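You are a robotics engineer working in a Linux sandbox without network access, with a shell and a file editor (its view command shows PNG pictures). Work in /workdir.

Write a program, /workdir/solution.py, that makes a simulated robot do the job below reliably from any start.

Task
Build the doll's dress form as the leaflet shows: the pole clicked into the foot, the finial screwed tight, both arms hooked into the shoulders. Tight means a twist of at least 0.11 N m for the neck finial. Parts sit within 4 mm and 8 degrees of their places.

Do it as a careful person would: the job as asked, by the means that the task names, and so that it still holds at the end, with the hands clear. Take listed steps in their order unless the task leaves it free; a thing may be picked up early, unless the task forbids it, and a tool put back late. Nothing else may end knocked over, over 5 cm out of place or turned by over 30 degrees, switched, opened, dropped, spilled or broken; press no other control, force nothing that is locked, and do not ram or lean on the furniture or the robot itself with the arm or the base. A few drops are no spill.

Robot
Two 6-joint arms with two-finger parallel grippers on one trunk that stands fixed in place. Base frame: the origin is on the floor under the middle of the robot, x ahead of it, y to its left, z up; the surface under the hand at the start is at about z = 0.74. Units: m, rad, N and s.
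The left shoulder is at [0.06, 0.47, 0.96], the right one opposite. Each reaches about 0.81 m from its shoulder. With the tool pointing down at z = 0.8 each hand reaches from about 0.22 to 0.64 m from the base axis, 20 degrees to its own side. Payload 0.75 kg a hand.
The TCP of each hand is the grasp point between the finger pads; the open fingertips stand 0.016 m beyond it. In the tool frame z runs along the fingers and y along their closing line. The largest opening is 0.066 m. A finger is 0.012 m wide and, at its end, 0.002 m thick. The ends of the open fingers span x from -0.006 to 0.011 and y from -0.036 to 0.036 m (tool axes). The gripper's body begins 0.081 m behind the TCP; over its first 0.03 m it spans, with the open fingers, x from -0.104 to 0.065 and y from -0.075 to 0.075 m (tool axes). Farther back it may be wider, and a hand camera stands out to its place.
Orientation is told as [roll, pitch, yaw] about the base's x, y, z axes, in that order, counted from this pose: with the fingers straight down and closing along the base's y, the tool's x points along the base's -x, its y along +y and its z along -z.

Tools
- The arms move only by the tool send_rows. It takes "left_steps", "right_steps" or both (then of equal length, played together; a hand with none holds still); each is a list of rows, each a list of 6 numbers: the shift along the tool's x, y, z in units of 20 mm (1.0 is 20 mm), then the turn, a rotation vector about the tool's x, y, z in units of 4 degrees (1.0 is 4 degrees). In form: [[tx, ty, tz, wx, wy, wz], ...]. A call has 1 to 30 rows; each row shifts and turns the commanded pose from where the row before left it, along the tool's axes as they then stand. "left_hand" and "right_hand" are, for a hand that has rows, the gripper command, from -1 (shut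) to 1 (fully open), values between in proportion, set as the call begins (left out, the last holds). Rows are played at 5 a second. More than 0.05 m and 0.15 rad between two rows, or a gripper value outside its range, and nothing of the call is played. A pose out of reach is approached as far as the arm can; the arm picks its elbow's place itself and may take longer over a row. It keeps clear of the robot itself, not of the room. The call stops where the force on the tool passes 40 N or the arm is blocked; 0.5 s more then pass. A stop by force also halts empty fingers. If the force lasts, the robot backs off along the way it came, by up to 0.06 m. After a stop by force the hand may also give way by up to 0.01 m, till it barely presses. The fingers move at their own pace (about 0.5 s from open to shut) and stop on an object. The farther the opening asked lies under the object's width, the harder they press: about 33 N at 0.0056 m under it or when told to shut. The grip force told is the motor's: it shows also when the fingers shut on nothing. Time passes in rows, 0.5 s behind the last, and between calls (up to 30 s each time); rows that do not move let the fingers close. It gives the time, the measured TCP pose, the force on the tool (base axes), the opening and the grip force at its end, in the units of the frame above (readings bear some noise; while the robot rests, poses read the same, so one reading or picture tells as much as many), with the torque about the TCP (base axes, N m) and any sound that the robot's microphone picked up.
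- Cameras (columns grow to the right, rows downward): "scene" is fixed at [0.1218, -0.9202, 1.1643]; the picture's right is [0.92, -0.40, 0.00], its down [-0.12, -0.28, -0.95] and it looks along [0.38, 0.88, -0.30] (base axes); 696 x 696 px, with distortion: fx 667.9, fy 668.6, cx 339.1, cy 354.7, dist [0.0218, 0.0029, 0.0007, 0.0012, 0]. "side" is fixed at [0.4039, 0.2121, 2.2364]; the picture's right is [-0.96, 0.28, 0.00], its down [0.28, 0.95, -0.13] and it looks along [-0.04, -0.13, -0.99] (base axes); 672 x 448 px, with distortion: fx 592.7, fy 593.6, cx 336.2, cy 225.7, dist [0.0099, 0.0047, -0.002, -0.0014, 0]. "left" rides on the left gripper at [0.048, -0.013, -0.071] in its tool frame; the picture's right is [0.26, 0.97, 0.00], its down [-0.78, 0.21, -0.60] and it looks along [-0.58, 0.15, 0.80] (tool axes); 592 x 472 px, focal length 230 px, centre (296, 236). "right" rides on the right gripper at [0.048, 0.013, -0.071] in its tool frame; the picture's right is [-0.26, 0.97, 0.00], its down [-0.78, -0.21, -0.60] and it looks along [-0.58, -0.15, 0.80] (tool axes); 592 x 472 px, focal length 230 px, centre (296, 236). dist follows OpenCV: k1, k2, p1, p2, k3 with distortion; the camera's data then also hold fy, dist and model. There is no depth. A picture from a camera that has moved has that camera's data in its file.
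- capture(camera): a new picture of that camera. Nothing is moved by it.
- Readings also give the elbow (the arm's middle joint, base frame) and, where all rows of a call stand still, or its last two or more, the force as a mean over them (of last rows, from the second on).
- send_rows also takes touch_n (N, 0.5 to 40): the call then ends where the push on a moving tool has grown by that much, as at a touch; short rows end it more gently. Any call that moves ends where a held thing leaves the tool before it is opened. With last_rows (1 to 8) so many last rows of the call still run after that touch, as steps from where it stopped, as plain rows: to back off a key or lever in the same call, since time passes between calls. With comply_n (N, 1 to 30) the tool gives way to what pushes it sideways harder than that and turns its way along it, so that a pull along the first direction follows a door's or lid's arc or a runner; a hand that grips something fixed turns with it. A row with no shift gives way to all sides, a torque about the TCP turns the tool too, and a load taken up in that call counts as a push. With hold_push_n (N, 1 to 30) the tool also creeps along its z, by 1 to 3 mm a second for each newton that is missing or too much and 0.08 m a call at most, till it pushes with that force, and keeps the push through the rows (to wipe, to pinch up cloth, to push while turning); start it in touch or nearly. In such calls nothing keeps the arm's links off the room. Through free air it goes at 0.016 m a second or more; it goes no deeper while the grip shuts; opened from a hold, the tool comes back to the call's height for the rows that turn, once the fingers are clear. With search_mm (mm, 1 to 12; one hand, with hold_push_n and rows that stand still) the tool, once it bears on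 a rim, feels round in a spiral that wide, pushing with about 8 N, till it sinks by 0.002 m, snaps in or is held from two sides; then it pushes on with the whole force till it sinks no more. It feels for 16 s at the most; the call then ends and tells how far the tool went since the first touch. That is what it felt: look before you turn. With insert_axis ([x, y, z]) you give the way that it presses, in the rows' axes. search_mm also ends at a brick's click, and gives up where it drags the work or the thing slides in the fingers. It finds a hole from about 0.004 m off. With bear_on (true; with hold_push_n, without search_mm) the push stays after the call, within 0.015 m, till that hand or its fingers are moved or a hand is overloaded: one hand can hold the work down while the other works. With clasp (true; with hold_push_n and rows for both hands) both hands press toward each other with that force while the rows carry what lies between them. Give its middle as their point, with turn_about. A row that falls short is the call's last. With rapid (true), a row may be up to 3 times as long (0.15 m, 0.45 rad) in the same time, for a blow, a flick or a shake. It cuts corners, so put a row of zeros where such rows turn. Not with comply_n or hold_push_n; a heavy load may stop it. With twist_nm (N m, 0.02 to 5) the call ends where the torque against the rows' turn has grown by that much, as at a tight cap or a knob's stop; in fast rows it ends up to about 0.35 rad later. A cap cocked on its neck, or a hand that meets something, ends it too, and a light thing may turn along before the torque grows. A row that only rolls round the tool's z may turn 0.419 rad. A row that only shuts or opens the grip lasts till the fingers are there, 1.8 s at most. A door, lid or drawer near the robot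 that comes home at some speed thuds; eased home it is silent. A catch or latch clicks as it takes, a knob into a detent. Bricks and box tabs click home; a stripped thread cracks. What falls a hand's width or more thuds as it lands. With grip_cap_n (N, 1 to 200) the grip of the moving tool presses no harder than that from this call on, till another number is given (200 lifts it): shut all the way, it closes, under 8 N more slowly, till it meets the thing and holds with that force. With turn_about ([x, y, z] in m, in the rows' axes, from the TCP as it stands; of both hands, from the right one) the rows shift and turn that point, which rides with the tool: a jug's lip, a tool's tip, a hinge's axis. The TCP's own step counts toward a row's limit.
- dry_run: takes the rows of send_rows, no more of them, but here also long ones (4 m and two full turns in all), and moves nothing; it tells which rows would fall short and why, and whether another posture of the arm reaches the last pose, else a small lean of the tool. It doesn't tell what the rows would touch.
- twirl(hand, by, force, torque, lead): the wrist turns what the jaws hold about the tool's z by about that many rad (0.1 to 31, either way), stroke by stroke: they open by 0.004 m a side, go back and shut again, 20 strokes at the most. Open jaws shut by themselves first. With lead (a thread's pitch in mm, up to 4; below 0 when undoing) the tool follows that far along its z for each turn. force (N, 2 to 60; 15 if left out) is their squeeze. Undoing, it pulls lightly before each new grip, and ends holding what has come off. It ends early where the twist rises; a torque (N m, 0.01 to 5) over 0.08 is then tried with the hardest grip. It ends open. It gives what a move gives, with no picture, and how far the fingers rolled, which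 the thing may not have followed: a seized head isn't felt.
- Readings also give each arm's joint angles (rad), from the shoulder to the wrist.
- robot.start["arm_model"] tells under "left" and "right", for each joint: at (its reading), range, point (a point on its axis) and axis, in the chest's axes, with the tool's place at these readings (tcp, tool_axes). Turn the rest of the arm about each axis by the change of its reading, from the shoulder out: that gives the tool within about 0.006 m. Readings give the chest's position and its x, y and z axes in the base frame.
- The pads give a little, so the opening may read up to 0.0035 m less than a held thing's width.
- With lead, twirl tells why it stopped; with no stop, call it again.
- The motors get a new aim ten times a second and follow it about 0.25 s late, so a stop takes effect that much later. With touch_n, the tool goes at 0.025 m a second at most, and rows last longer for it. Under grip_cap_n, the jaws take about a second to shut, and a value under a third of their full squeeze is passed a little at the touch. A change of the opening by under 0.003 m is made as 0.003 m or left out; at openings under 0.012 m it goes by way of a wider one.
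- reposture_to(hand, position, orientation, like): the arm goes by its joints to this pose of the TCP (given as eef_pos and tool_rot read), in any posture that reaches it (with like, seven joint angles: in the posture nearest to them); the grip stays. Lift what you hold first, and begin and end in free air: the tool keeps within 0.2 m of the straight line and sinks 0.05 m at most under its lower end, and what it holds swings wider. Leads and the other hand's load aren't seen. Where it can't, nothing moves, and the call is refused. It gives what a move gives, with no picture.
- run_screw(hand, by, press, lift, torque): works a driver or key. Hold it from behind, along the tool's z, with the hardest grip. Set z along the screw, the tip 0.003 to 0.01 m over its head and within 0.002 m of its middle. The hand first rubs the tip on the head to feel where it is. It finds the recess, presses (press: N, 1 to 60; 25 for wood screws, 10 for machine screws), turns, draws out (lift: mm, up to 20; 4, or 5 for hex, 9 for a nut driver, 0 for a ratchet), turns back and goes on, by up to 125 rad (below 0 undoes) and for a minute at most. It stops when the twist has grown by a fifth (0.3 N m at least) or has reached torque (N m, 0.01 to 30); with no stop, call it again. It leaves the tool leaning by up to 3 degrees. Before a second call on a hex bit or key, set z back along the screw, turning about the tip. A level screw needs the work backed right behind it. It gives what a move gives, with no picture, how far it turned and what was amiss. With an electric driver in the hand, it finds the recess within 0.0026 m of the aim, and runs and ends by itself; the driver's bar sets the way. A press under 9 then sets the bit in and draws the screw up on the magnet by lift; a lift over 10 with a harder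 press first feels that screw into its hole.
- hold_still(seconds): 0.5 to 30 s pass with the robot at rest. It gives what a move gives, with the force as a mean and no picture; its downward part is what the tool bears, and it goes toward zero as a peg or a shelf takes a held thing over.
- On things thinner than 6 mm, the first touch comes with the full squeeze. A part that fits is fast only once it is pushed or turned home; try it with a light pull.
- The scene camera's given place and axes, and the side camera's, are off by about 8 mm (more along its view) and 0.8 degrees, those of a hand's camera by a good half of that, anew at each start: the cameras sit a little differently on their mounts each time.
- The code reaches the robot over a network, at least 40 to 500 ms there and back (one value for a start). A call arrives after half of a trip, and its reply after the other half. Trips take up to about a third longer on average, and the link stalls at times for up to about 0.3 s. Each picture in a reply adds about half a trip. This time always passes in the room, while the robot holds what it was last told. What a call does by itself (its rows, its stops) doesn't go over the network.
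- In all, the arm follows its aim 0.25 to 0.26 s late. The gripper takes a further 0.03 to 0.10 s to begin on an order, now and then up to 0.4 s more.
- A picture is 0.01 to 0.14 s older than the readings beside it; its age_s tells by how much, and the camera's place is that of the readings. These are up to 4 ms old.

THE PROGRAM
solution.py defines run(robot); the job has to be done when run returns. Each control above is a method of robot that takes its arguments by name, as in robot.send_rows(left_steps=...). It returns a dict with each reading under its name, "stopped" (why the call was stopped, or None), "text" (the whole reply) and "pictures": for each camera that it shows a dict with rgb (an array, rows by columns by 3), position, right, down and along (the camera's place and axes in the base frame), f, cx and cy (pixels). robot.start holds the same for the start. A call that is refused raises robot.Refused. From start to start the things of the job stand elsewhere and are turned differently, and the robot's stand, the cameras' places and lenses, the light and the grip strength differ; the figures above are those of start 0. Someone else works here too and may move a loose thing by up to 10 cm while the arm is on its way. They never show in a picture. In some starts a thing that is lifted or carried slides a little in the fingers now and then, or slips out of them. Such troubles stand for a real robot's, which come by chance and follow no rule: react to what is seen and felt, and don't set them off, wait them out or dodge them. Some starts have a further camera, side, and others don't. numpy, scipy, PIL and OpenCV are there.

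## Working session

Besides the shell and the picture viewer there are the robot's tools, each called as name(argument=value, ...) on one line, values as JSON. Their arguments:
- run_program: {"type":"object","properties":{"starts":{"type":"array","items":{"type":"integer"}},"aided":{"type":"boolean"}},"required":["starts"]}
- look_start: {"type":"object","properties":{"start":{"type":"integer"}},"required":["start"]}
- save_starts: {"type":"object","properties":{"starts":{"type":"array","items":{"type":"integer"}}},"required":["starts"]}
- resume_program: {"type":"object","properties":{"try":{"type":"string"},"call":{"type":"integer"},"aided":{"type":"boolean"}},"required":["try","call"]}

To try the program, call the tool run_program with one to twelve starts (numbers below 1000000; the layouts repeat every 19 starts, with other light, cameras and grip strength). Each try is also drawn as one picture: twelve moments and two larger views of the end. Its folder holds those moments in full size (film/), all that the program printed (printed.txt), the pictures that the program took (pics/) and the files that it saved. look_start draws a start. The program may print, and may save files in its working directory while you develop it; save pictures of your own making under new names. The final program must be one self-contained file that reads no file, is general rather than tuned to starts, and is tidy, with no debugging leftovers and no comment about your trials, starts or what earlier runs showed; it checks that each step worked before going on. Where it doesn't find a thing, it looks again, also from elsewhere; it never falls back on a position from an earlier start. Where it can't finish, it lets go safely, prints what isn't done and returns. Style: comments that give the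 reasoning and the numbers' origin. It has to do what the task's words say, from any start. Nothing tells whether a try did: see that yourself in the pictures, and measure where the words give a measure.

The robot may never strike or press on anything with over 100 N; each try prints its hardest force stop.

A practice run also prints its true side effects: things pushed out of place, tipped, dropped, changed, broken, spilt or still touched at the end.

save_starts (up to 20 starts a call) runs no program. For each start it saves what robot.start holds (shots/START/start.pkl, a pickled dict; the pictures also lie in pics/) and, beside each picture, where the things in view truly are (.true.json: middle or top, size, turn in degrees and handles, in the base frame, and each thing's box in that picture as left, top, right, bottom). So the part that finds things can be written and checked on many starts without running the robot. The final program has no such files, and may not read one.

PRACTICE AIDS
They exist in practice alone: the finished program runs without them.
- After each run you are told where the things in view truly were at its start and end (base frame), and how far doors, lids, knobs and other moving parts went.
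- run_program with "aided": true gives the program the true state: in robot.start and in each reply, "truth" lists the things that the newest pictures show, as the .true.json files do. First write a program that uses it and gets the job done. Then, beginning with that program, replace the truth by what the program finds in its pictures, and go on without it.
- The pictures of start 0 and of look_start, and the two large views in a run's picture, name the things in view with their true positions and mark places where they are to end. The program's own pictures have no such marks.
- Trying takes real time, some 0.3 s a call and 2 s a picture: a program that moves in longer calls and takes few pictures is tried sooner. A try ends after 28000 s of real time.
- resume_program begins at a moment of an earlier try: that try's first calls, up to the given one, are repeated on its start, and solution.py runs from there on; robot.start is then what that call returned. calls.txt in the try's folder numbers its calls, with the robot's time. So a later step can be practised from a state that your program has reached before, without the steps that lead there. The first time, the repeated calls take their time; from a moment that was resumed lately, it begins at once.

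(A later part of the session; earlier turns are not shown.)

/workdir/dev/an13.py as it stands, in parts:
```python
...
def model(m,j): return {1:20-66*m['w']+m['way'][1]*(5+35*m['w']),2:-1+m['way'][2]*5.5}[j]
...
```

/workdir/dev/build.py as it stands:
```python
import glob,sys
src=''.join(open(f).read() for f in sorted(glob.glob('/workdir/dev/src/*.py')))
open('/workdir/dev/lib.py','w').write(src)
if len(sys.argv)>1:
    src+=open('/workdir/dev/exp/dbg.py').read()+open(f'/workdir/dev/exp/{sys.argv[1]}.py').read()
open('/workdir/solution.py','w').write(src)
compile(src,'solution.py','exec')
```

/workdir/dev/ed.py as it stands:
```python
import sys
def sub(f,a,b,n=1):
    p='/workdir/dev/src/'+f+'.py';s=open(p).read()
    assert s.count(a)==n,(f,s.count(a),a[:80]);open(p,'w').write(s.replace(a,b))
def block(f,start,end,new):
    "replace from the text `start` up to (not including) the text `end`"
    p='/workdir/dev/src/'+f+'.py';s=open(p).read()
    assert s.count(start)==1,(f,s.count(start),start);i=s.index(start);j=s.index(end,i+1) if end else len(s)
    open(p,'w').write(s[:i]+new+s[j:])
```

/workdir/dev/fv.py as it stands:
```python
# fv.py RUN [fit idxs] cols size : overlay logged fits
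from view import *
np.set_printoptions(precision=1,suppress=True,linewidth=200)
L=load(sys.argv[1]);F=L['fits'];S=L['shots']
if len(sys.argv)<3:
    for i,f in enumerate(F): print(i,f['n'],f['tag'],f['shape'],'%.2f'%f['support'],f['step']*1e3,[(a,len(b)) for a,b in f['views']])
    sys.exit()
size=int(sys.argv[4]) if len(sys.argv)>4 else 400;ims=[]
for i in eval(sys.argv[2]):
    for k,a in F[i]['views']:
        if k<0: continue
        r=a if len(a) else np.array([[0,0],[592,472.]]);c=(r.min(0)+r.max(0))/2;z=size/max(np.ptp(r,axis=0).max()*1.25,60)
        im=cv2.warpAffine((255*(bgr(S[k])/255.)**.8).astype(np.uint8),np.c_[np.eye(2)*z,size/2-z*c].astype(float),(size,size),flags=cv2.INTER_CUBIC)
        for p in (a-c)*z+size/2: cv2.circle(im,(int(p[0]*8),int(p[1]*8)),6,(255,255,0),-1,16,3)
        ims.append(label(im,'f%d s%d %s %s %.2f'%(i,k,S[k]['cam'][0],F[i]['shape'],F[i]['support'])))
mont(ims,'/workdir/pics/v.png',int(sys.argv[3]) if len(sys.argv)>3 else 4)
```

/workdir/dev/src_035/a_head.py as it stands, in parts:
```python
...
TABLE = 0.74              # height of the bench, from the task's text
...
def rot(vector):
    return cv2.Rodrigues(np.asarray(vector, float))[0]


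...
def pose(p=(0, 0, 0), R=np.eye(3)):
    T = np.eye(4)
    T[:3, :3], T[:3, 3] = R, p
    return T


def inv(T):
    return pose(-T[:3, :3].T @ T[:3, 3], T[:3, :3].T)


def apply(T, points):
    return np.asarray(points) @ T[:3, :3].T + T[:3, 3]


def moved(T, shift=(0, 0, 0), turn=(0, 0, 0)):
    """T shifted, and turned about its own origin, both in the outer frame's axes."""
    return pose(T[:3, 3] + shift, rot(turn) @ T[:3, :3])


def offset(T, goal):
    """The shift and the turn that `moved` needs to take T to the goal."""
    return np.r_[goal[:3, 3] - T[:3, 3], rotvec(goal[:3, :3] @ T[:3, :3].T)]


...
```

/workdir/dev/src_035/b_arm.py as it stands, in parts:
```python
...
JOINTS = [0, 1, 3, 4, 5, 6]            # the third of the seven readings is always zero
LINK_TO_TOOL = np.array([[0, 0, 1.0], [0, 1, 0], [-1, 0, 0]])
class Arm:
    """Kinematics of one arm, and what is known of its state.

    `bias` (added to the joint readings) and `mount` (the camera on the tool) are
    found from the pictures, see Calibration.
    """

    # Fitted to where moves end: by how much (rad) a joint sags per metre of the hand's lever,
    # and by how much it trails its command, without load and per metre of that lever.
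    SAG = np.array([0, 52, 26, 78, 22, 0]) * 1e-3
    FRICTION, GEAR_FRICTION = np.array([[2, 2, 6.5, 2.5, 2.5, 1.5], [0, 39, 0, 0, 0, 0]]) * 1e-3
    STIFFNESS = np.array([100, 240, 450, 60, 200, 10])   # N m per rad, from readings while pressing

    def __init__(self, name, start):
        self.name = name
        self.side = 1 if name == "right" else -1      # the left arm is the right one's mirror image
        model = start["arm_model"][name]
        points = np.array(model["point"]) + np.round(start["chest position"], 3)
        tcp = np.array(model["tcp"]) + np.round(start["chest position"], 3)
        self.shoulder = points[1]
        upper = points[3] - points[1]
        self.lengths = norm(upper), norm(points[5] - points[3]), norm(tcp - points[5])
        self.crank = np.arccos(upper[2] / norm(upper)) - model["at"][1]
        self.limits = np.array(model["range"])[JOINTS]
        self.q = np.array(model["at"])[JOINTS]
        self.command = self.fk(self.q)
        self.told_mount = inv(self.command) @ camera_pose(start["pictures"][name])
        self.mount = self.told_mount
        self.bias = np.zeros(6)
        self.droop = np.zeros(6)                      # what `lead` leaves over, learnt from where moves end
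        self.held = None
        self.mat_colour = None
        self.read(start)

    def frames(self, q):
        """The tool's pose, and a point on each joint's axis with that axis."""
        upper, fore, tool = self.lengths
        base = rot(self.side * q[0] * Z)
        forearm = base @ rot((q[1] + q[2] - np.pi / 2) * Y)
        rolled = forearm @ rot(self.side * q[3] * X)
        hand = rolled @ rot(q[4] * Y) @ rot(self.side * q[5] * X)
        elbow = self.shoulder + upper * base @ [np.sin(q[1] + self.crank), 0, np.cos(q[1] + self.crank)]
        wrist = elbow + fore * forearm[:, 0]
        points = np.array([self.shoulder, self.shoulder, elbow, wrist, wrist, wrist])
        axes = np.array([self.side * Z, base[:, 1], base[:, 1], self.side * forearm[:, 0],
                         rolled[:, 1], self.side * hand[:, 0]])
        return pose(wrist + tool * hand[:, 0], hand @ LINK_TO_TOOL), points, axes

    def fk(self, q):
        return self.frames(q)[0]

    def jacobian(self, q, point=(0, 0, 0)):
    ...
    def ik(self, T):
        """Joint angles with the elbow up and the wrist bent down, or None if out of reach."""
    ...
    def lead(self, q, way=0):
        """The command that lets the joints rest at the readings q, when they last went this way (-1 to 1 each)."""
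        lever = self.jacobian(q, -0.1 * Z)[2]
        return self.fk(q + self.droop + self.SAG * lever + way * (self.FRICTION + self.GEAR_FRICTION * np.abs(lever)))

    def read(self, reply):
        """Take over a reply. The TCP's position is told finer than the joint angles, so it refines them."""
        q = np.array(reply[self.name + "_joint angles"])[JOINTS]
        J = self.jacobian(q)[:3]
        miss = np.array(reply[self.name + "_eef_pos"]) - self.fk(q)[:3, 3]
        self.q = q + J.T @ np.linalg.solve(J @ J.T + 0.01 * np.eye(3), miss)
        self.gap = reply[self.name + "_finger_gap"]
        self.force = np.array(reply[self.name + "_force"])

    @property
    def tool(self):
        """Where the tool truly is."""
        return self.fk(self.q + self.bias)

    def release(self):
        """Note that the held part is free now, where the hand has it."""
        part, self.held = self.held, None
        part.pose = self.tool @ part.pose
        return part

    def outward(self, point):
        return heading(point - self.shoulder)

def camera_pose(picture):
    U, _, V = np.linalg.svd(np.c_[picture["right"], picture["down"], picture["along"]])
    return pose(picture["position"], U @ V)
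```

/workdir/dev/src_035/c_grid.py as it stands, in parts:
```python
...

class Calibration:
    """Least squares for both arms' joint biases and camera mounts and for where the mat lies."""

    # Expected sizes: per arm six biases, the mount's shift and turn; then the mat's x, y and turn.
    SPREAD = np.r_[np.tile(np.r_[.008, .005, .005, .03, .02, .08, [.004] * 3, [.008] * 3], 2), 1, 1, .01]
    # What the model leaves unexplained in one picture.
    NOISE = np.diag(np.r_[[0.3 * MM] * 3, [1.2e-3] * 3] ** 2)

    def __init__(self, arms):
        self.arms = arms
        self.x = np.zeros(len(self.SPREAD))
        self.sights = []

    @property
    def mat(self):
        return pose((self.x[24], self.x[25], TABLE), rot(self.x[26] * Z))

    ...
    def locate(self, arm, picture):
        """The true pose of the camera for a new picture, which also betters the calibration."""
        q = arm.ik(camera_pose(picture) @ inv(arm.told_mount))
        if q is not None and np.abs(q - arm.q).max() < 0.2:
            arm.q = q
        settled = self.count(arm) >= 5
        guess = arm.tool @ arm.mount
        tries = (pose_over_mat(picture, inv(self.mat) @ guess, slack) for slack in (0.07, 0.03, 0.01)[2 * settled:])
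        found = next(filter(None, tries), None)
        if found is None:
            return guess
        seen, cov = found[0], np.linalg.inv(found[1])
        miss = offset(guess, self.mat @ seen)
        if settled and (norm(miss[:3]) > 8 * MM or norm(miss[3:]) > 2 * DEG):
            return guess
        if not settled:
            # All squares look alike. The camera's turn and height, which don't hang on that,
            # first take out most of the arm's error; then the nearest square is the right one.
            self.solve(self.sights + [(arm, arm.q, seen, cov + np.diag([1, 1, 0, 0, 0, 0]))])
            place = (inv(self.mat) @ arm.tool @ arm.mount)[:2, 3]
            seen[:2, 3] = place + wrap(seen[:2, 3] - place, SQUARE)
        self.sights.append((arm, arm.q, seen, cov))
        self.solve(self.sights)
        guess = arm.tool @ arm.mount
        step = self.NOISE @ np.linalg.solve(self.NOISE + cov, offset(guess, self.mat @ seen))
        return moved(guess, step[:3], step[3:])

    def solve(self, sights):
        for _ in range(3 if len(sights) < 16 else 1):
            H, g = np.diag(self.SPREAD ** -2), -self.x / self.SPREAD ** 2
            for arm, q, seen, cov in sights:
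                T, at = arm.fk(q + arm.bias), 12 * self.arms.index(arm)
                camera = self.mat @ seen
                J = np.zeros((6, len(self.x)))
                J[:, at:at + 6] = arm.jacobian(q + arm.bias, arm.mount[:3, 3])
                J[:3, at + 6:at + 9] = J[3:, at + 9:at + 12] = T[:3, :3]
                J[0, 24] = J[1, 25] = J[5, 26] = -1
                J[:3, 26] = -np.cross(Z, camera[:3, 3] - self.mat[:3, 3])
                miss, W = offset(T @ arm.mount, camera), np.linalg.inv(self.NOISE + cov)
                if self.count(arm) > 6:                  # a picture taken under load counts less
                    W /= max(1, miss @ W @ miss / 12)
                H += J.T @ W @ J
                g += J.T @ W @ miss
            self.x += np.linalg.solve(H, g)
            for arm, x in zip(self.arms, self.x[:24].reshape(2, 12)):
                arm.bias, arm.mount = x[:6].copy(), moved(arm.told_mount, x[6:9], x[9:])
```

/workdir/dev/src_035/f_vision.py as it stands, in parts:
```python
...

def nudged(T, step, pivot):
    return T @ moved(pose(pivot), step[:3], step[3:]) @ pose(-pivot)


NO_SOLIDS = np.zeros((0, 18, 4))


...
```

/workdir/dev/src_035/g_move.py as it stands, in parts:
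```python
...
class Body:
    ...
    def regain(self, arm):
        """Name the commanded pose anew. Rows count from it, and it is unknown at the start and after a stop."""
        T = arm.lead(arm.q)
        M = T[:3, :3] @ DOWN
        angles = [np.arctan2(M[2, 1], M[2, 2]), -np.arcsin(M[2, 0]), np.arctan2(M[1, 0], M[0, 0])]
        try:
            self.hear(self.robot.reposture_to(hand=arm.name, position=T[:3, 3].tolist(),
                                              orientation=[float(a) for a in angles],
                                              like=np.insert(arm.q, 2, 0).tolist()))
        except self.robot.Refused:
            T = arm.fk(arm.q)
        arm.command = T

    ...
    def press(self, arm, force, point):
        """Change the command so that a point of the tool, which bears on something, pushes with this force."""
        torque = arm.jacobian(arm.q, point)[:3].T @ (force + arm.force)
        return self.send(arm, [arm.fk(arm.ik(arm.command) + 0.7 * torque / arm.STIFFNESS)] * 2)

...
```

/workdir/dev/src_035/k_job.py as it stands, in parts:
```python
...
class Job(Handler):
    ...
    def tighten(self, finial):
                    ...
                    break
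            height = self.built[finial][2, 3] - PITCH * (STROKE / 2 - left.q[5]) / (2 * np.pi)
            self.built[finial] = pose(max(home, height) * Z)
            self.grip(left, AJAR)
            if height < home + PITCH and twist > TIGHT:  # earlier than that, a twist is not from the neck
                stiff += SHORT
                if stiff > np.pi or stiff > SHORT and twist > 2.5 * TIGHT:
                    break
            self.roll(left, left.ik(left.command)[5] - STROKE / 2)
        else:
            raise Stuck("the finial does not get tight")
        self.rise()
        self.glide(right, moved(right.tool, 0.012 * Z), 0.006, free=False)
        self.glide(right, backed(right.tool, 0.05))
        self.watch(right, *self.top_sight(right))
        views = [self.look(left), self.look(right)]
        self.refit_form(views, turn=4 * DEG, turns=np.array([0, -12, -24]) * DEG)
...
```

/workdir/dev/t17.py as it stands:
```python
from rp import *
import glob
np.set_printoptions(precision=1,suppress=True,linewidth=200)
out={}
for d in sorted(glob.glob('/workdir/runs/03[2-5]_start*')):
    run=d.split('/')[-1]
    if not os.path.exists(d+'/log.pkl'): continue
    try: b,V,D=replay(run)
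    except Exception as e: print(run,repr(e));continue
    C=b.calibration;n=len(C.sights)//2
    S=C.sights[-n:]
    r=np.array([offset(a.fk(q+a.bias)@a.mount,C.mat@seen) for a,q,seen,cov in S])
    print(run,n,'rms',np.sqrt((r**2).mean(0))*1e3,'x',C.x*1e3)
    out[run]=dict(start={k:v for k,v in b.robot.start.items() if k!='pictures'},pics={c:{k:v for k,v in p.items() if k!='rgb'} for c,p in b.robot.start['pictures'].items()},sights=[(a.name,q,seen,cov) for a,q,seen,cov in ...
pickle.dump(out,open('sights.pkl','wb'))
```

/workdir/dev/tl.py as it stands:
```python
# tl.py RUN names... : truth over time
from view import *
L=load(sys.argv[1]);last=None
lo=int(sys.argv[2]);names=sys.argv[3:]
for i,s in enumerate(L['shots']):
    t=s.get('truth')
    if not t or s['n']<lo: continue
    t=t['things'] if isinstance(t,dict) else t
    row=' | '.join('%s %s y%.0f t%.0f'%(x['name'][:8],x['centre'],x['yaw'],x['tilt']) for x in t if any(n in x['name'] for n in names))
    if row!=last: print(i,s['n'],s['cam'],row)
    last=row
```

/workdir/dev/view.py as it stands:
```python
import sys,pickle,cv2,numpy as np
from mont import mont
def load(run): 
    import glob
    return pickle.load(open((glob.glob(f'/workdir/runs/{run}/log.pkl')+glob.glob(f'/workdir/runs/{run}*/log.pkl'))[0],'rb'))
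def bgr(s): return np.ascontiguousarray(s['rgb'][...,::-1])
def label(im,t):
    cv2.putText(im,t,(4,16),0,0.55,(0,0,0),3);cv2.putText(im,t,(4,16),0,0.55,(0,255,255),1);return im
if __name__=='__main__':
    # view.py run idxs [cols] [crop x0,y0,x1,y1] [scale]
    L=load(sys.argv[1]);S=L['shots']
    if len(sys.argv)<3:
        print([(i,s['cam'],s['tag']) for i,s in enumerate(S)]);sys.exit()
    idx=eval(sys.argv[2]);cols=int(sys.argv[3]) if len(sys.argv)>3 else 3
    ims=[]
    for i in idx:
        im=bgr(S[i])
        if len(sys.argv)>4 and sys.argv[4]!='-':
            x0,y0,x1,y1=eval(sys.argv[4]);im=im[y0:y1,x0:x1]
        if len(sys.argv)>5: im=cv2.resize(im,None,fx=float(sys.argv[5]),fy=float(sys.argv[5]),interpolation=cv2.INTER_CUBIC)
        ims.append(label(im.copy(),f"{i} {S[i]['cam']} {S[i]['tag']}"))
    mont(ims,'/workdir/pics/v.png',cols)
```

```bash
cd /workdir/dev; cat > e1.py <<'EOF'
from ed import *
sub('b_arm','''    `bias` (added to the joint readings) and `mount` (the camera on the tool) are
    found from the pictures, see Calibration.''','''    `bias` (added to the joint readings), `base` (how the whole arm sits askew) and `mount`
    (the camera on the tool) are found from the pictures, see Calibration.''')
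sub('b_arm','''        self.q = np.array(model["at"])[JOINTS]
''','''        self.q = np.array(model["at"])[JOINTS]
        self.bias, self.base = np.zeros(6), np.eye(4)
''')
sub('b_arm','''        self.bias = np.zeros(6)
        self.droop''','''        self.droop''')
sub('b_arm','''        base = rot(self.side * q[0] * Z)
        forearm = base @''','''        swung = rot(self.side * q[0] * Z)
        forearm = swung @''')
sub('b_arm','upper * base @ [np.sin','upper * swung @ [np.sin')
sub('b_arm','base[:, 1], base[:, 1], self','swung[:, 1], swung[:, 1], self')
sub('b_arm','''        return pose(wrist + tool * hand[:, 0], hand @ LINK_TO_TOOL), points, axes

    def fk(self, q):
        return self.frames(q)[0]
''','''        T = pose(wrist + tool * hand[:, 0], hand @ LINK_TO_TOOL)
        return self.base @ T, apply(self.base, points), axes @ self.base[:3, :3].T

    def fk(self, q):
        return self.frames(q)[0]

    def told(self, q):
        """The tool's pose as the robot itself reckons it."""
        return inv(self.base) @ self.fk(q)
''')
sub('b_arm','''        upper, fore, tool = self.lengths
        v = T[:3, 3]''','''        upper, fore, tool = self.lengths
        T = inv(self.base) @ T
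        v = T[:3, 3]''')
sub('b_arm','return self.fk(q + self.droop','return self.told(q + self.droop')
sub('b_arm','- self.fk(q)[:3, 3]','- self.told(q)[:3, 3]')
sub('b_arm','''    def release(self):''','''    @property
    def aim(self):
        """The joint angles of the commanded pose."""
        return self.ik(self.base @ self.command)

    def release(self):''')
sub('g_move','T = arm.fk(arm.q)','T = arm.told(arm.q)')
sub('g_move','[arm.fk(arm.ik(arm.command) + 0.7','[arm.told(arm.aim + 0.7')
sub('k_job','left.ik(left.command)[5]','left.aim[5]')
block('c_grid','class Calibration:','    # What the model','''class Calibration:
    """Least squares for both arms' joint biases, camera mounts and bases, and for where the mat lies."""

    # Expected sizes. Per arm: six biases, the mount's shift and turn, the base's shift and lean.
    # Then the mat's x, y and turn.
    SPREAD = np.r_[np.tile(np.r_[12, 5, 5, 40, 20, 70, [4] * 3, [6] * 3, [3] * 3, [5] * 2], 2), 1000, 1000, 5] * 1e-3
''')
sub('c_grid','pose((self.x[24], self.x[25], TABLE), rot(self.x[26] * Z))','pose((self.x[-3], self.x[-2], TABLE), rot(self.x[-1] * Z))')
sub('c_grid','q = arm.ik(camera_pose(picture)','q = arm.ik(arm.base @ camera_pose(picture)')
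sub('c_grid','12 * self.arms.index(arm)','17 * self.arms.index(arm)')
sub('c_grid','''                J[0, 24] = J[1, 25] = J[5, 26] = -1
                J[:3, 26] =''','''                J[:5, at + 12:at + 17] = np.eye(5)
                J[:3, at + 15:at + 17] = np.cross([X, Y], camera[:3, 3] - arm.shoulder).T
                J[0, -3] = J[1, -2] = J[5, -1] = -1
                J[:3, -1] =''')
sub('c_grid','''self.x[:24].reshape(2, 12)):
                arm.bias, arm.mount = x[:6].copy(), moved(arm.told_mount, x[6:9], x[9:])''','''self.x[:-3].reshape(2, -1)):
                arm.bias, arm.mount = x[:6].copy(), moved(arm.told_mount, x[6:9], x[9:12])
                arm.base = nudged(np.eye(4), np.r_[x[12:], 0], arm.shoulder)''')
sub('f_vision','''def nudged(T, step, pivot):
    return T @ moved(pose(pivot), step[:3], step[3:]) @ pose(-pivot)


''','')
sub('a_head','''def offset(T, goal):''','''def nudged(T, step, pivot):
    """T shifted, and turned about a pivot, all in its own axes."""
    return T @ moved(pose(pivot), step[:3], step[3:]) @ pose(-pivot)


def offset(T, goal):''')
EOF
PYTHONPATH=. python3 e1.py; python3 build.py full; grep -n "\.fk(\|\.ik(" src/*.py | cut -c1-170; sed -i "s/^pickle.dump.*//; s/print(run,n,'rms'.*/print(run,n,'rms',np.sqrt((r**2).mean(0))*1e3,'mat',C.x[-3:]*1e3,end=' ');b.spot(b.parts,V);print([p.name for p in b.parts if p.pose is None])/" t17.py; python3 t17.py
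```

```text
src/b_arm.py:36:        self.command = self.fk(self.q)
src/b_arm.py:64:        return inv(self.base) @ self.fk(q)
src/b_arm.py:89:        q = self.ik(T)
src/b_arm.py:112:        return self.fk(self.q + self.bias)
src/b_arm.py:117:        return self.ik(self.base @ self.command)
src/c_grid.py:118:        q = arm.ik(arm.base @ camera_pose(picture) @ inv(arm.told_mount))
src/c_grid.py:147:                T, at = arm.fk(q + arm.bias), 17 * self.arms.index(arm)
src/g_move.py:13:    path = [arm.ik(moved(start, k * step[:3], k * step[3:])) for k in np.arange(1, n + 1) / n]
src/g_move.py:19:    a, b = arm.ik(start), arm.ik(goal)
src/h_room.py:38:        elbow, wrist = arm.frames(arm.ik(T))[1][2:4]
src/h_room.py:52:            if arm.ik(T) is None:
src/h_room.py:56:            elbow, wrist = arm.frames(arm.ik(T))[1][2:4]
src/h_room.py:70:        if arm.ik(goal) is None:
src/h_room.py:91:            least = room([arm.fk(q) for leg in legs for q in arc(arm, *leg, 0.025)])
src/j_hand.py:54:                    swing = np.abs(arm.ik(T) - arm.ik(way.entry @ grasp)).max()
src/k_job.py:175:        q = self.left.ik(hand_pose(apply(self.place_of(part), (height + PAD) * Z), 0, 0))
src/k_job.py:178:        return self.left.fk(np.r_[q[:5], roll + self.left.bias[5]])
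032_start11 14 rms [0.2 0.2 0.2 0.7 1.1 0.7] mat [  4.5 -22.    0.8] []
032_start13 14 rms [0.6 0.4 0.4 1.  1.4 1. ] mat [  1.6 -23.   -0.3] []
032_start14 14 rms [0.3 0.2 0.3 0.8 1.1 0.7] mat [ -1.7 -20.7  -1.1] []
032_start6 14 rms [0.2 0.3 0.2 0.9 0.8 0.7] mat [  3.3 -23.5   7.6] []
033_start12 14 rms [0.2 0.3 0.2 1.  0.9 0.6] mat [ -1.5 -22.6  -2.6] []
033_start16 14 rms [0.2 0.3 0.2 1.  1.4 0.6] mat [  2.2 -18.9  -2.5] []
033_start17 14 rms [0.4 0.3 0.3 1.1 1.2 0.7] mat [  0.9 -21.4   0.5] []
033_start9 14 rms [0.1 0.3 0.3 1.2 0.9 0.5] mat [  0.5 -20.9   1.7] []
034_start18 14 rms [0.2 0.3 0.3 0.8 1.1 0.8] mat [  3.  -20.4   2. ] []
034_start19 14 rms [0.2 0.3 0.3 0.6 1.  0.5] mat [  3.1 -21.5   1.2] []
034_start20 14 rms [0.2 0.2 0.2 1.  1.  0.8] mat [ -1.  -22.4  -1.6] []
034_start21 14 rms [0.3 0.2 0.2 0.7 0.8 0.6] mat [ -0.6 -21.5  -1.9] []
034_start22 14 rms [0.1 0.3 0.5 1.4 0.9 0.6] mat [  8.8 -22.3  -1.6] []
034_start24 14 rms [0.2 0.3 0.3 1.  0.9 0.6] mat [  3.5 -22.1  -0.2] []
034_start26 14 rms [0.3 0.3 0.2 0.7 0.9 0.5] mat [ -0.7 -21.4  -1.7] []
034_start29 14 rms [0.3 0.4 0.3 0.9 1.2 0.6] mat [  4.4 -22.5  -1.5] []
035_start23 14 rms [0.1 0.3 0.2 0.8 1.1 0.5] mat [  0.1 -19.8  -0.1] []
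035_start24 14 rms [0.2 0.3 0.3 0.9 0.9 0.6] mat [  3.5 -22.   -0.2] []
035_start25 14 rms [0.2 0.2 0.2 0.6 0.7 0.7] mat [  3.6 -22.7   7.2] []
035_start26 14 rms [0.2 0.3 0.2 0.6 0.9 0.5] mat [ -0.9 -21.4  -1.8] []
035_start27 14 rms [0.2 0.3 0.2 0.9 0.8 0.8] mat [  1.8 -22.8  -2. ] []
035_start30 14 rms [0.1 0.3 0.3 0.9 1.2 0.7] mat [  4.4 -21.    0.1] []
035_start32 14 rms [0.3 0.2 0.3 0.6 1.  0.8] mat [  2.  -23.   -0.5] []
035_start34 14 rms [0.9 0.6 0.5 2.3 2.4 0.8] mat [  4.6 -21.9   1.1] []
```

```bash
cd /workdir/runs; sed -n '/== cap/,$p' 035_start26/dbg.txt | grep -v '^\[[0-9 ]*\] \(trim\|CK\|press\)' | cut -c1-200 | head -150
```

```text
[355 760] == cap finial
[355 760] plan right w 0.45 tilt 50 az 90 119 drop 0
[364 781] picked gap 30.7 from 52
[371 798] compare [-0.3 -0.8 15.1] r[-0.1 -0.2  0.1] sup [65. 61. 60. 73. 66. 74.] F [-13.3 -13.5  -4.6]
[374 804] leave [0.  0.  0.1] r[ 0.3  0.  -0.2] F [-0.1 -1.4 -0.8]
[378 808] seated finial True 0.77 [ 0.4 -0.9  1.   4.2 10.8  1.8]
[378 808] done [0.347, 0.047, 1.016] y-61 t0 | foot [0.347, 0.047, 0.754] y-88 t0 [343.   47.3 739.9] r[ 0.   0.  89.4]
[378 808] == tighten finial
[393 844] roll 1.35 True q6 1.36 tq -0.01 gap 0.0196
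[394 846] roll 1.35 True q6 0.01 tq 0.05 gap 0.0196
[395 848] roll 1.35 True q6 -1.34 tq -0.01 gap 0.0196
[396 850] roll 1.35 True q6 -2.69 tq 0.08 gap 0.0196
[403 864] roll 1.35 True q6 1.36 tq 0.02 gap 0.0192
[404 866] roll 1.35 True q6 0.01 tq 0.01 gap 0.0192
[405 868] roll 1.35 True q6 -1.34 tq 0.0 gap 0.0192
[406 870] roll 1.35 True q6 -2.69 tq 0.04 gap 0.0192
[413 884] roll 1.35 True q6 1.36 tq 0.07 gap 0.0189
[414 886] roll 1.35 True q6 0.01 tq -0.01 gap 0.0189
[415 888] roll 1.35 True q6 -1.34 tq 0.04 gap 0.0189
[416 891] roll 1.35 True q6 -2.69 tq 0.09 gap 0.0189
[423 905] roll 1.35 True q6 1.36 tq 0.04 gap 0.0196
[424 907] roll 1.35 True q6 0.01 tq 0.02 gap 0.0196
[425 909] roll 1.35 True q6 -1.34 tq 0.0 gap 0.0196
[426 911] roll 1.35 True q6 -2.69 tq 0.03 gap 0.0196
[433 926] roll 1.35 True q6 1.36 tq -0.01 gap 0.0192
[434 928] roll 1.35 True q6 0.01 tq 0.06 gap 0.0192
[435 930] roll 1.35 True q6 -1.34 tq -0.03 gap 0.0192
[436 932] roll 1.35 True q6 -2.69 tq 0.05 gap 0.0192
[443 946] roll 1.35 True q6 1.36 tq 0.01 gap 0.0192
[444 948] roll 1.35 True q6 0.01 tq 0.04 gap 0.0192
[445 951] roll 1.35 True q6 -1.35 tq 0.06 gap 0.0192
[446 953] roll 1.35 True q6 -2.69 tq 0.03 gap 0.0192
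[453 968] roll 1.35 True q6 1.36 tq 0.08 gap 0.0192
[454 970] roll 1.35 True q6 0.01 tq 0.02 gap 0.0192
[455 972] roll 1.35 True q6 -1.34 tq 0.04 gap 0.0192
[456 974] roll 1.35 True q6 -2.69 tq 0.08 gap 0.0189
[463 988] roll 1.35 True q6 1.36 tq 0.06 gap 0.017
[464 990] STOPPED stopped in row 4 (left hand): the held thing left the tool; the commanded pose is now the measured one
[466 992] roll 1.35 False q6 0.83 tq 0.0 gap 0.0
[467 994] roll 1.35 True q6 -0.51 tq 0.04 gap 0.0
[468 996] roll 1.35 True q6 -1.86 tq 0.08 gap 0.0
[474 1008] roll 1.35 True q6 1.37 tq 0.25 gap 0.0178
[478 1015] roll 0.45 True q6 2.27 tq 0.21 gap 0.0192
[482 1021] roll 0.45 True q6 2.27 tq 0.19 gap 0.0192
[486 1027] roll 0.45 True q6 2.27 tq 0.27 gap 0.0192
[491 1035] roll 0.45 True q6 2.26 tq 0.09 gap 0.0189
[495 1042] STOPPED stopped in row 6 (left hand): the held thing left the tool; the commanded pose is now the measured one
[497 1044] roll 1.35 False q6 1.60 tq 0.0 gap 0.0
[498 1046] roll 1.35 True q6 0.26 tq 0.0 gap 0.0
[499 1048] roll 1.35 True q6 -1.09 tq 0.03 gap 0.0
[500 1050] roll 1.35 True q6 -2.44 tq -0.04 gap 0.0
[505 1062] STOPPED stopped in row 6 (left hand): the held thing left the tool; the commanded pose is now the measured one
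[507 1064] roll 1.35 False q6 1.35 tq -0.03 gap 0.0
[508 1066] roll 1.35 True q6 0.01 tq 0.02 gap 0.0
[509 1068] roll 1.35 True q6 -1.34 tq 0.05 gap 0.0
[510 1070] roll 1.35 True q6 -2.69 tq 0.04 gap 0.0
[517 1085] STOPPED stopped in row 3 (left hand): the held thing left the tool; the commanded pose is now the measured one
[519 1087] roll 1.35 False q6 2.10 tq -0.04 gap 0.0
[520 1089] roll 1.35 True q6 0.75 tq 0.0 gap 0.0
[521 1091] roll 1.35 True q6 -0.60 tq 0.02 gap 0.0
[522 1093] roll 1.35 True q6 -1.94 tq 0.0 gap 0.0
[527 1104] STOPPED stopped in row 5 (left hand): the held thing left the tool; the commanded pose is now the measured one
[529 1106] roll 1.35 False q6 1.82 tq -0.01 gap 0.0
[530 1108] roll 1.35 True q6 0.48 tq 0.02 gap 0.0
[531 1110] roll 1.35 True q6 -0.87 tq -0.02 gap 0.0
[532 1112] roll 1.35 True q6 -2.22 tq -0.01 gap 0.0
[537 1122] STOPPED stopped in row 4 (left hand): the held thing left the tool; the commanded pose is now the measured one
[539 1124] roll 1.35 False q6 2.29 tq -0.04 gap 0.0
[540 1127] roll 1.35 True q6 0.95 tq 0.04 gap 0.0
[541 1129] roll 1.35 True q6 -0.40 tq 0.03 gap 0.0
[542 1131] roll 1.35 True q6 -1.75 tq 0.0 gap 0.0
[547 1141] STOPPED stopped in row 4 (left hand): the held thing left the tool; the commanded pose is now the measured one
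[549 1143] roll 1.35 False q6 2.07 tq -0.01 gap 0.0
[550 1145] roll 1.35 True q6 0.72 tq -0.02 gap 0.0
[551 1147] roll 1.35 True q6 -0.63 tq 0.0 gap 0.0
[552 1149] roll 1.35 True q6 -1.98 tq 0.04 gap 0.0
[558 1161] STOPPED stopped in row 3 (left hand): the held thing left the tool; the commanded pose is now the measured one
[560 1163] roll 1.35 False q6 2.09 tq -0.02 gap 0.0
[561 1166] roll 1.35 True q6 0.75 tq 0.02 gap 0.0
[562 1168] roll 1.35 True q6 -0.60 tq -0.01 gap 0.0
[563 1170] roll 1.35 True q6 -1.95 tq 0.02 gap 0.0
[568 1180] STOPPED stopped in row 4 (left hand): the held thing left the tool; the commanded pose is now the measured one
[570 1182] roll 1.35 False q6 2.23 tq -0.05 gap 0.0
[571 1184] roll 1.35 True q6 0.89 tq 0.0 gap 0.0
[572 1186] roll 1.35 True q6 -0.46 tq 0.03 gap 0.0
[573 1188] roll 1.35 True q6 -1.81 tq 0.0 gap 0.0
[578 1199] STOPPED stopped in row 4 (left hand): the held thing left the tool; the commanded pose is now the measured one
[580 1201] roll 1.35 False q6 1.99 tq -0.03 gap 0.0
[581 1203] roll 1.35 True q6 0.65 tq 0.03 gap 0.0
[582 1205] roll 1.35 True q6 -0.70 tq 0.01 gap 0.0
[583 1207] roll 1.35 True q6 -2.05 tq 0.01 gap 0.0
[588 1217] STOPPED stopped in row 4 (left hand): the held thing left the tool; the commanded pose is now the measured one
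[590 1219] roll 1.35 False q6 2.29 tq 0.0 gap 0.0
[591 1221] roll 1.35 True q6 0.94 tq 0.05 gap 0.0
[592 1223] roll 1.35 True q6 -0.41 tq 0.02 gap 0.0
[593 1225] roll 1.35 True q6 -1.76 tq -0.05 gap 0.0
[598 1236] STOPPED stopped in row 4 (left hand): the held thing left the tool; the commanded pose is now the measured one
[600 1238] roll 1.35 False q6 2.04 tq -0.05 gap 0.0
[601 1240] roll 1.35 True q6 0.69 tq 0.01 gap 0.0
[602 1242] roll 1.35 True q6 -0.66 tq -0.01 gap 0.0
[603 1244] roll 1.35 True q6 -2.01 tq -0.01 gap 0.0
[608 1254] STOPPED stopped in row 4 (left hand): the held thing left the tool; the commanded pose is now the measured one
[610 1256] roll 1.35 False q6 2.13 tq 0.01 gap 0.0
[611 1259] roll 1.35 True q6 0.79 tq -0.02 gap 0.0
[612 1261] roll 1.35 True q6 -0.56 tq 0.04 gap 0.0
[613 1263] roll 1.35 True q6 -1.91 tq -0.02 gap 0.0
[620 1277] STOPPED stopped in row 3 (left hand): the held thing left the tool; the commanded pose is now the measured one
[622 1279] roll 1.35 False q6 2.12 tq 0.01 gap 0.0
[623 1281] roll 1.35 True q6 0.78 tq 0.0 gap 0.0
[624 1283] roll 1.35 True q6 -0.57 tq 0.03 gap 0.0
[625 1285] roll 1.35 True q6 -1.92 tq 0.03 gap 0.0
[631 1296] STOPPED stopped in row 4 (left hand): the held thing left the tool; the commanded pose is now the measured one
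[633 1299] roll 1.35 False q6 2.33 tq 0.05 gap 0.0
[634 1301] roll 1.35 True q6 0.99 tq 0.0 gap 0.0
[635 1303] roll 1.35 True q6 -0.36 tq 0.0 gap 0.0
[636 1305] roll 1.35 True q6 -1.71 tq 0.02 gap 0.0
[641 1315] STOPPED stopped in row 3 (left hand): the held thing left the tool; the commanded pose is now the measured one
[643 1318] roll 1.35 False q6 2.10 tq 0.0 gap 0.0
[644 1320] roll 1.35 True q6 0.75 tq 0.02 gap 0.0
[645 1322] roll 1.35 True q6 -0.59 tq -0.03 gap 0.0
[646 1324] roll 1.35 True q6 -1.95 tq 0.0 gap 0.0
[651 1334] STOPPED stopped in row 3 (left hand): the held thing left the tool; the commanded pose is now the measured one
[653 1336] roll 1.35 False q6 2.09 tq 0.0 gap 0.0
[654 1339] roll 1.35 True q6 0.75 tq 0.0 gap 0.0
[655 1341] roll 1.35 True q6 -0.60 tq -0.01 gap 0.0
[656 1343] roll 1.35 True q6 -1.96 tq 0.05 gap 0.0
[661 1353] STOPPED stopped in row 3 (left hand): the held thing left the tool; the commanded pose is now the measured one
[663 1355] roll 1.35 False q6 2.15 tq 0.0 gap 0.0
[664 1357] roll 1.35 True q6 0.81 tq 0.01 gap 0.0
[665 1359] roll 1.35 True q6 -0.54 tq 0.04 gap 0.0
[666 1361] roll 1.35 True q6 -1.90 tq -0.01 gap 0.0
[670 1370] STOPPED stopped in row 4 (left hand): the held thing left the tool; the commanded pose is now the measured one
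[672 1372] free_hands ('the finial was missed', 'build:1758 tighten:1626 take_hold:1595')
[682 1401] seated finial True 0.65 [ 0.   0.  -0.2  9.2 -0.4  2. ]
[682 1401] == tighten finial
[696 1435] roll 1.35 True q6 1.37 tq 0.24 gap 0.0192
[701 1443] roll 0.45 True q6 2.28 tq 0.3 gap 0.0192
[706 1451] roll 0.45 True q6 2.29 tq 0.39 gap 0.0192
[714 1469] free_hands ('the form has moved', 'build:1758 tighten:1647 refit_form:1179')
[722 1491] seated finial True 0.67 [ 0.4  0.9  0.2 14.1  3.4  2.1]
[722 1491] == tighten finial
[733 1522] STOPPED stopped in row 6 (left hand): the held thing left the tool; the commanded pose is now the measured one
[735 1524] roll 1.35 False q6 1.35 tq 0.02 gap 0.0
[736 1526] roll 1.35 True q6 0.01 tq 0.05 gap 0.0
[737 1528] roll 1.35 True q6 -1.33 tq 0.06 gap 0.0
[738 1530] roll 1.35 True q6 -2.69 tq 0.04 gap 0.0
[743 1541] STOPPED stopped in row 5 (left hand): the held thing left the tool; the commanded pose is now the measured one
[745 1543] roll 1.35 False q6 2.06 tq 0.07 gap 0.0
[746 1545] roll 1.35 True q6 0.72 tq 0.0 gap 0.0
[747 1547] roll 1.35 True q6 -0.63 tq 0.02 gap 0.0
```

```bash
cd /workdir/dev; python3 fv.py 035_start26 | awk '$2>375 && $2<1100' | cut -c1-150; python3 tl.py 035_start26 378 foot neck finial 2>&1 | cut -c1-200 | head -30
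```

```text
154 378 finial finial 0.77 [ 0.4 -0.9  1.   4.2 10.8  1.8] [(82, 67), (83, 70)]
155 384 finial form 0.81 [ 2.6 -0.7  0.4  0.   0.   0. ] [(84, 107)]
156 682 finial form 0.21 [  1.2  -4.1  -1.1   0.   -0.  -28.1] [(85, 184), (86, 179)]
157 682 finial form 0.23 [ -2.1  -4.8  -1.2   0.   -0.  -42.7] [(85, 187), (86, 181)]
158 682 finial form 0.20 [-2.2 -3.5 -1.2  0.  -0.  -3.3] [(85, 185), (86, 185)]
159 682 finial form 0.23 [-14.7  -6.7  -1.    0.    0.    8.3] [(85, 181), (86, 178)]
160 682 finial form 0.27 [-10.3  -7.5  -1.1  -0.   -0.  -49.3] [(85, 179), (86, 180)]
161 682 finial form 0.36 [ -1.4 -16.3  -1.2   0.   -0.   47.5] [(85, 188), (86, 179)]
162 682 finial finial 0.65 [ 0.   0.  -0.2  9.2 -0.4  2. ] [(85, 39), (86, 44)]
163 689 finial form 0.43 [1.2 1.6 0.3 0.  0.  0. ] [(87, 107)]
164 689 finial form 0.42 [1.2 1.7 0.2 0.  0.  0. ] [(87, 108)]
165 714 finial form 0.29 [ 1.  -0.7 -1.4  0.   0.  -2.9] [(88, 109), (89, 66)]
166 714 finial form 0.33 [  0.7  -0.7  -1.5  -0.    0.  -48.3] [(88, 112), (89, 62)]
167 714 finial form 0.33 [  0.8  -0.7  -1.7   0.    0.  -31.7] [(88, 110), (89, 61)]
168 714 finial form 0.30 [  0.7  -0.6  -1.7  -0.    0.  -20.6] [(88, 107), (89, 68)]
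169 714 finial form 0.34 [  0.9  -0.7  -1.4  -0.    0.  -43.1] [(88, 111), (89, 61)]
170 714 finial form 0.34 [  1.   -0.9  -1.3   0.    0.  -15.6] [(88, 115), (89, 61)]
171 722 finial form 0.38 [  0.3  -2.6  -0.7  -0.   -0.  -13.8] [(90, 185), (91, 183)]
172 722 finial form 0.36 [  0.3  -2.5  -0.8   0.    0.  -21.8] [(90, 187), (91, 183)]
173 722 finial form 0.38 [  0.3  -2.4  -0.7  -0.   -0.  -14.5] [(90, 188), (91, 186)]
174 722 finial form 0.38 [  0.3  -2.6  -0.7  -0.   -0.  -13.1] [(90, 185), (91, 182)]
175 722 finial form 0.37 [  0.3  -2.5  -0.8   0.    0.  -19.9] [(90, 188), (91, 181)]
176 722 finial form 0.38 [  0.3  -2.6  -0.6  -0.    0.  -13.8] [(90, 187), (91, 186)]
177 722 finial finial 0.67 [ 0.4  0.9  0.2 14.1  3.4  2.1] [(90, 41), (91, 40)]
178 729 finial form 0.45 [1.  1.6 0.3 0.  0.  0. ] [(92, 107)]
179 729 finial form 0.43 [1.  1.7 0.2 0.  0.  0. ] [(92, 107)]
180 811 finial form 0.70 [  -2.8    8.8    0.1   -0.    -0.  -212.2] [(93, 177), (94, 189)]
181 811 finial form 0.75 [ -2.8   8.8   0.   -0.   -0.  -27.8] [(93, 180), (94, 184)]
182 811 finial form 0.55 [  -2.8    8.9   -0.1   -0.    -0.  -233.9] [(93, 175), (94, 192)]
183 811 finial finial 0.68 [ 0.2  0.3  0.2 12.8  6.9  2.7] [(93, 42), (94, 39)]
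184 818 finial form 0.79 [1.  1.9 1.  0.  0.  0. ] [(95, 109)]
185 855 finial form 0.57 [  0.6  -1.4  -2.3  -0.    0.  -49.9] [(96, 110), (97, 61)]
186 855 finial form 0.57 [  0.9  -1.2  -2.3   0.    0.  109.2] [(96, 110), (97, 62)]
187 855 finial form 0.35 [  0.9  -1.3  -1.7   0.    0.  151.3] [(96, 113), (97, 61)]
188 855 finial finial 0.64 [ 0.2  0.5 -0.4 12.8  0.7  3.7] [(96, 80), (97, 66)]
189 858 first arm form 0.60 [-0.1  0.3  0.5  0.   0.   0. ] [(98, 111)]
190 866 first arm form 0.69 [-1.7  0.9  1.2  0.  -0.  65.5] [(99, 137)]
191 866 first arm form 0.70 [  -1.7    0.8    1.2   -0.     0.  -138.1] [(99, 139)]
192 866 first arm form 0.69 [ -1.6   0.8   1.2   0.   -0.  269.4] [(99, 137)]
193 869 first arm second arm 0.75 [-2.9  1.4  0.4 18.9 -5.  -4.1] [(100, 137)]
194 882 first arm second arm 0.81 [ -0.3  -1.5  -0.3 -27.3   5.4  18.5] [(101, 187)]
195 882 first arm second arm 0.85 [ -0.2  -1.5  -0.2 -60.4   4.5  26.9] [(101, 181)]
196 882 first arm second arm 0.84 [ -0.2  -1.5  -0.2 -61.1   5.   27.1] [(101, 181)]
197 884 first arm second arm 0.84 [-0.   0.  -0.  -1.   0.3  0.2] [(102, 182)]
198 884 first arm second arm 0.84 [-0.   0.  -0.  -1.   0.3  0.2] [(102, 182)]
199 884 first arm second arm 0.84 [-0.   0.  -0.  -1.   0.2  0.2] [(102, 182)]
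200 884 first arm second arm 0.74 [1.5 3.8 2.8 0.  0.  0. ] [(103, 154)]
201 884 first arm second arm 0.80 [ 0.   0.   0.1  1.5  0.1 -1. ] [(102, 181), (103, 151)]
202 884 first arm form 0.77 [-1.5 -2.9 -1.7  0.  -0.  -9.1] [(102, 115), (103, 123)]
203 887 first arm second arm 0.81 [-0.1 -0.1 -0.2 -0.5 -1.9  0.5] [(104, 183)]
204 887 first arm second arm 0.83 [-0.1 -0.1 -0.3 30.9 -1.3 -7.1] [(104, 187)]
205 887 first arm second arm 0.81 [-0.1 -0.1 -0.2 -0.4 -2.   0.5] [(104, 183)]
206 889 first arm second arm 0.79 [1.6 3.8 1.5 0.  0.  0. ] [(105, 145), (106, 180)]
207 889 first arm second arm 0.78 [ 0.1  0.   0.  -2.   1.3  0.8] [(104, 188), (105, 139), (106, 176)]
208 889 first arm form 0.63 [ 0.1 -0.5 -0.  -0.   0.  10.7] [(104, 163), (105, 158), (106, 142)]
209 894 first arm second arm 0.87 [ -0.1   0.2   0.3 -30.6   0.4   5.1] [(107, 150)]
210 894 first arm second arm 0.87 [ -0.1   0.1   0.4 -32.8   1.7   6. ] [(107, 151)]
211 894 first arm second arm 0.87 [ -0.1   0.1   0.4 -33.3   1.7   6.1] [(107, 151)]
212 894 first arm second arm 0.66 [1.7 3.4 1.6 0.  0.  0. ] [(108, 145)]
213 894 first arm second arm 0.78 [ 0.  -0.1 -0.   4.  -1.3 -0.6] [(107, 151), (108, 142)]
214 894 first arm form 0.62 [ 0.   0.4 -0.1 -0.  -0.  -2.8] [(107, 117), (108, 136)]
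215 899 first arm second arm 0.57 [ 0.9 -0.1  0.7 13.2  1.9 -7.9] [(109, 135), (110, 180)]
216 903 second arm form 0.73 [1.1 2.2 1.  0.  0.  0. ] [(111, 108)]
217 912 second arm form 0.68 [ 0.2  1.5  1.  -0.   0.  46. ] [(112, 139)]
218 912 second arm form 0.67 [   0.2    1.6    1.     0.    -0.  -161.6] [(112, 138)]
219 912 second arm form 0.68 [  0.2   1.5   1.   -0.    0.  253.6] [(112, 139)]
220 915 second arm second arm 0.76 [ -2.9   0.2  -0.1 -18.9   0.4   0.2] [(113, 158)]
221 924 second arm second arm 0.78 [ 0.4 -1.3  1.5 -9.3 27.2 15. ] [(114, 173)]
222 924 second arm second arm 0.77 [  0.4  -1.4   1.5 -10.3  28.2  15.6] [(114, 173)]
223 924 second arm second arm 0.82 [ 0.4 -1.3  1.5 12.3 27.6 11.1] [(114, 167)]
224 926 second arm second arm 0.83 [-0.  -0.   0.   0.3  0.2 -0.2] [(115, 167)]
225 926 second arm second arm 0.82 [  0.   -0.    0.1 -18.8   2.1   4.4] [(115, 170)]
226 926 second arm second arm 0.84 [ 0.   0.   0.   0.2  0.1 -0.3] [(115, 167)]
227 926 second arm second arm 0.86 [1.5 3.7 2.3 0.  0.  0. ] [(116, 155)]
228 926 second arm second arm 0.83 [ 0.   0.   0.1  2.6  0.3 -1.1] [(115, 167), (116, 153)]
229 926 second arm form 0.78 [-1.5 -2.3 -1.9  0.  -0.  10.3] [(115, 116), (116, 108)]
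230 929 second arm second arm 0.82 [-0.1  0.  -0.3 -1.4 -2.7 -0.2] [(117, 167)]
231 929 second arm second arm 0.82 [-0.1  0.1 -0.4 -0.6 -3.7 -0.5] [(117, 167)]
232 929 second arm second arm 0.80 [-0.1  0.2 -0.9 -0.6 -9.1 -2.1] [(117, 169)]
233 931 second arm second arm 0.81 [1.7 4.1 1.7 0.  0.  0. ] [(118, 143), (119, 156)]
234 931 second arm second arm 0.79 [-0.   0.  -0.2  0.5 -1.8 -0.3] [(117, 167), (118, 140), (119, 155)]
235 931 second arm form 0.63 [ 0.1 -0.8  0.  -0.   0.   2.1] [(117, 161), (118, 149), (119, 123)]
236 937 second arm second arm 0.85 [-0.   0.   0.3 -1.2  2.6 -0.4] [(120, 138)]
237 937 second arm second arm 0.85 [-0.   0.   0.3 -1.4  2.6 -0.4] [(120, 138)]
238 937 second arm second arm 0.86 [  0.1   0.    0.  -29.4  -1.8   4.4] [(120, 140)]
239 937 second arm second arm 0.60 [1.4 2.9 0.8 0.  0.  0. ] [(121, 124)]
240 937 second arm second arm 0.79 [ 0.6 -0.  -0.4 11.  -7.6 -1.9] [(120, 135), (121, 123)]
241 937 second arm form 0.61 [ -0.3   0.7  -0.6  -0.    0.  -12.3] [(120, 118), (121, 118)]
242 942 second arm second arm 0.73 [  1.4  -2.3   0.8 -41.   -1.3   2.4] [(122, 116), (123, 158)]
243 950 second arm form 0.65 [  0.2   1.2   1.3  -0.    0.  -37.1] [(124, 184), (125, 189)]
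244 950 second arm form 0.62 [  0.2   1.2   1.4  -0.    0.  104.7] [(124, 188), (125, 192)]
245 950 second arm form 0.61 [   1.7    0.9    1.5    0.    -0.  -148.8] [(124, 189), (125, 192)]
246 950 second arm second arm 0.67 [ -1.6  -1.5   0.7 -10.1  10.   -4.4] [(124, 64), (125, 53)]
247 950 second arm second arm 0.82 [1.7 0.5 0.5 4.4 1.2 6.2] [(124, 77), (125, 74)]
83 378 right dress fo [0.347, 0.047, 0.754] y-88 t0 | neck blo [0.347, 0.047, 0.982] y-180 t0 | neck fin [0.347, 0.047, 1.016] y-61 t0
85 680 left dress fo [0.347, 0.032, 0.754] y-170 t0 | neck blo [0.347, 0.032, 0.981] y98 t0 | neck fin [0.347, 0.032, 1.009] y92 t0
88 713 left dress fo [0.349, 0.031, 0.754] y-172 t0 | neck blo [0.349, 0.031, 0.981] y96 t0 | neck fin [0.349, 0.031, 1.009] y89 t0
93 809 left dress fo [0.347, 0.042, 0.754] y92 t0 | neck blo [0.347, 0.042, 0.981] y0 t0 | neck fin [0.347, 0.042, 1.009] y-3 t0
96 854 left dress fo [0.348, 0.04, 0.754] y90 t0 | neck blo [0.348, 0.04, 0.981] y-2 t0 | neck fin [0.348, 0.04, 1.009] y-9 t0
99 866 left dress fo [0.347, 0.04, 0.754] y6 t0 | neck blo [0.347, 0.04, 0.981] y-86 t0 | neck fin [0.347, 0.04, 1.009] y-93 t0
112 912 left dress fo [0.346, 0.042, 0.754] y-173 t0 | neck blo [0.346, 0.042, 0.981] y92 t0 | neck fin [0.346, 0.042, 1.009] y90 t0
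```

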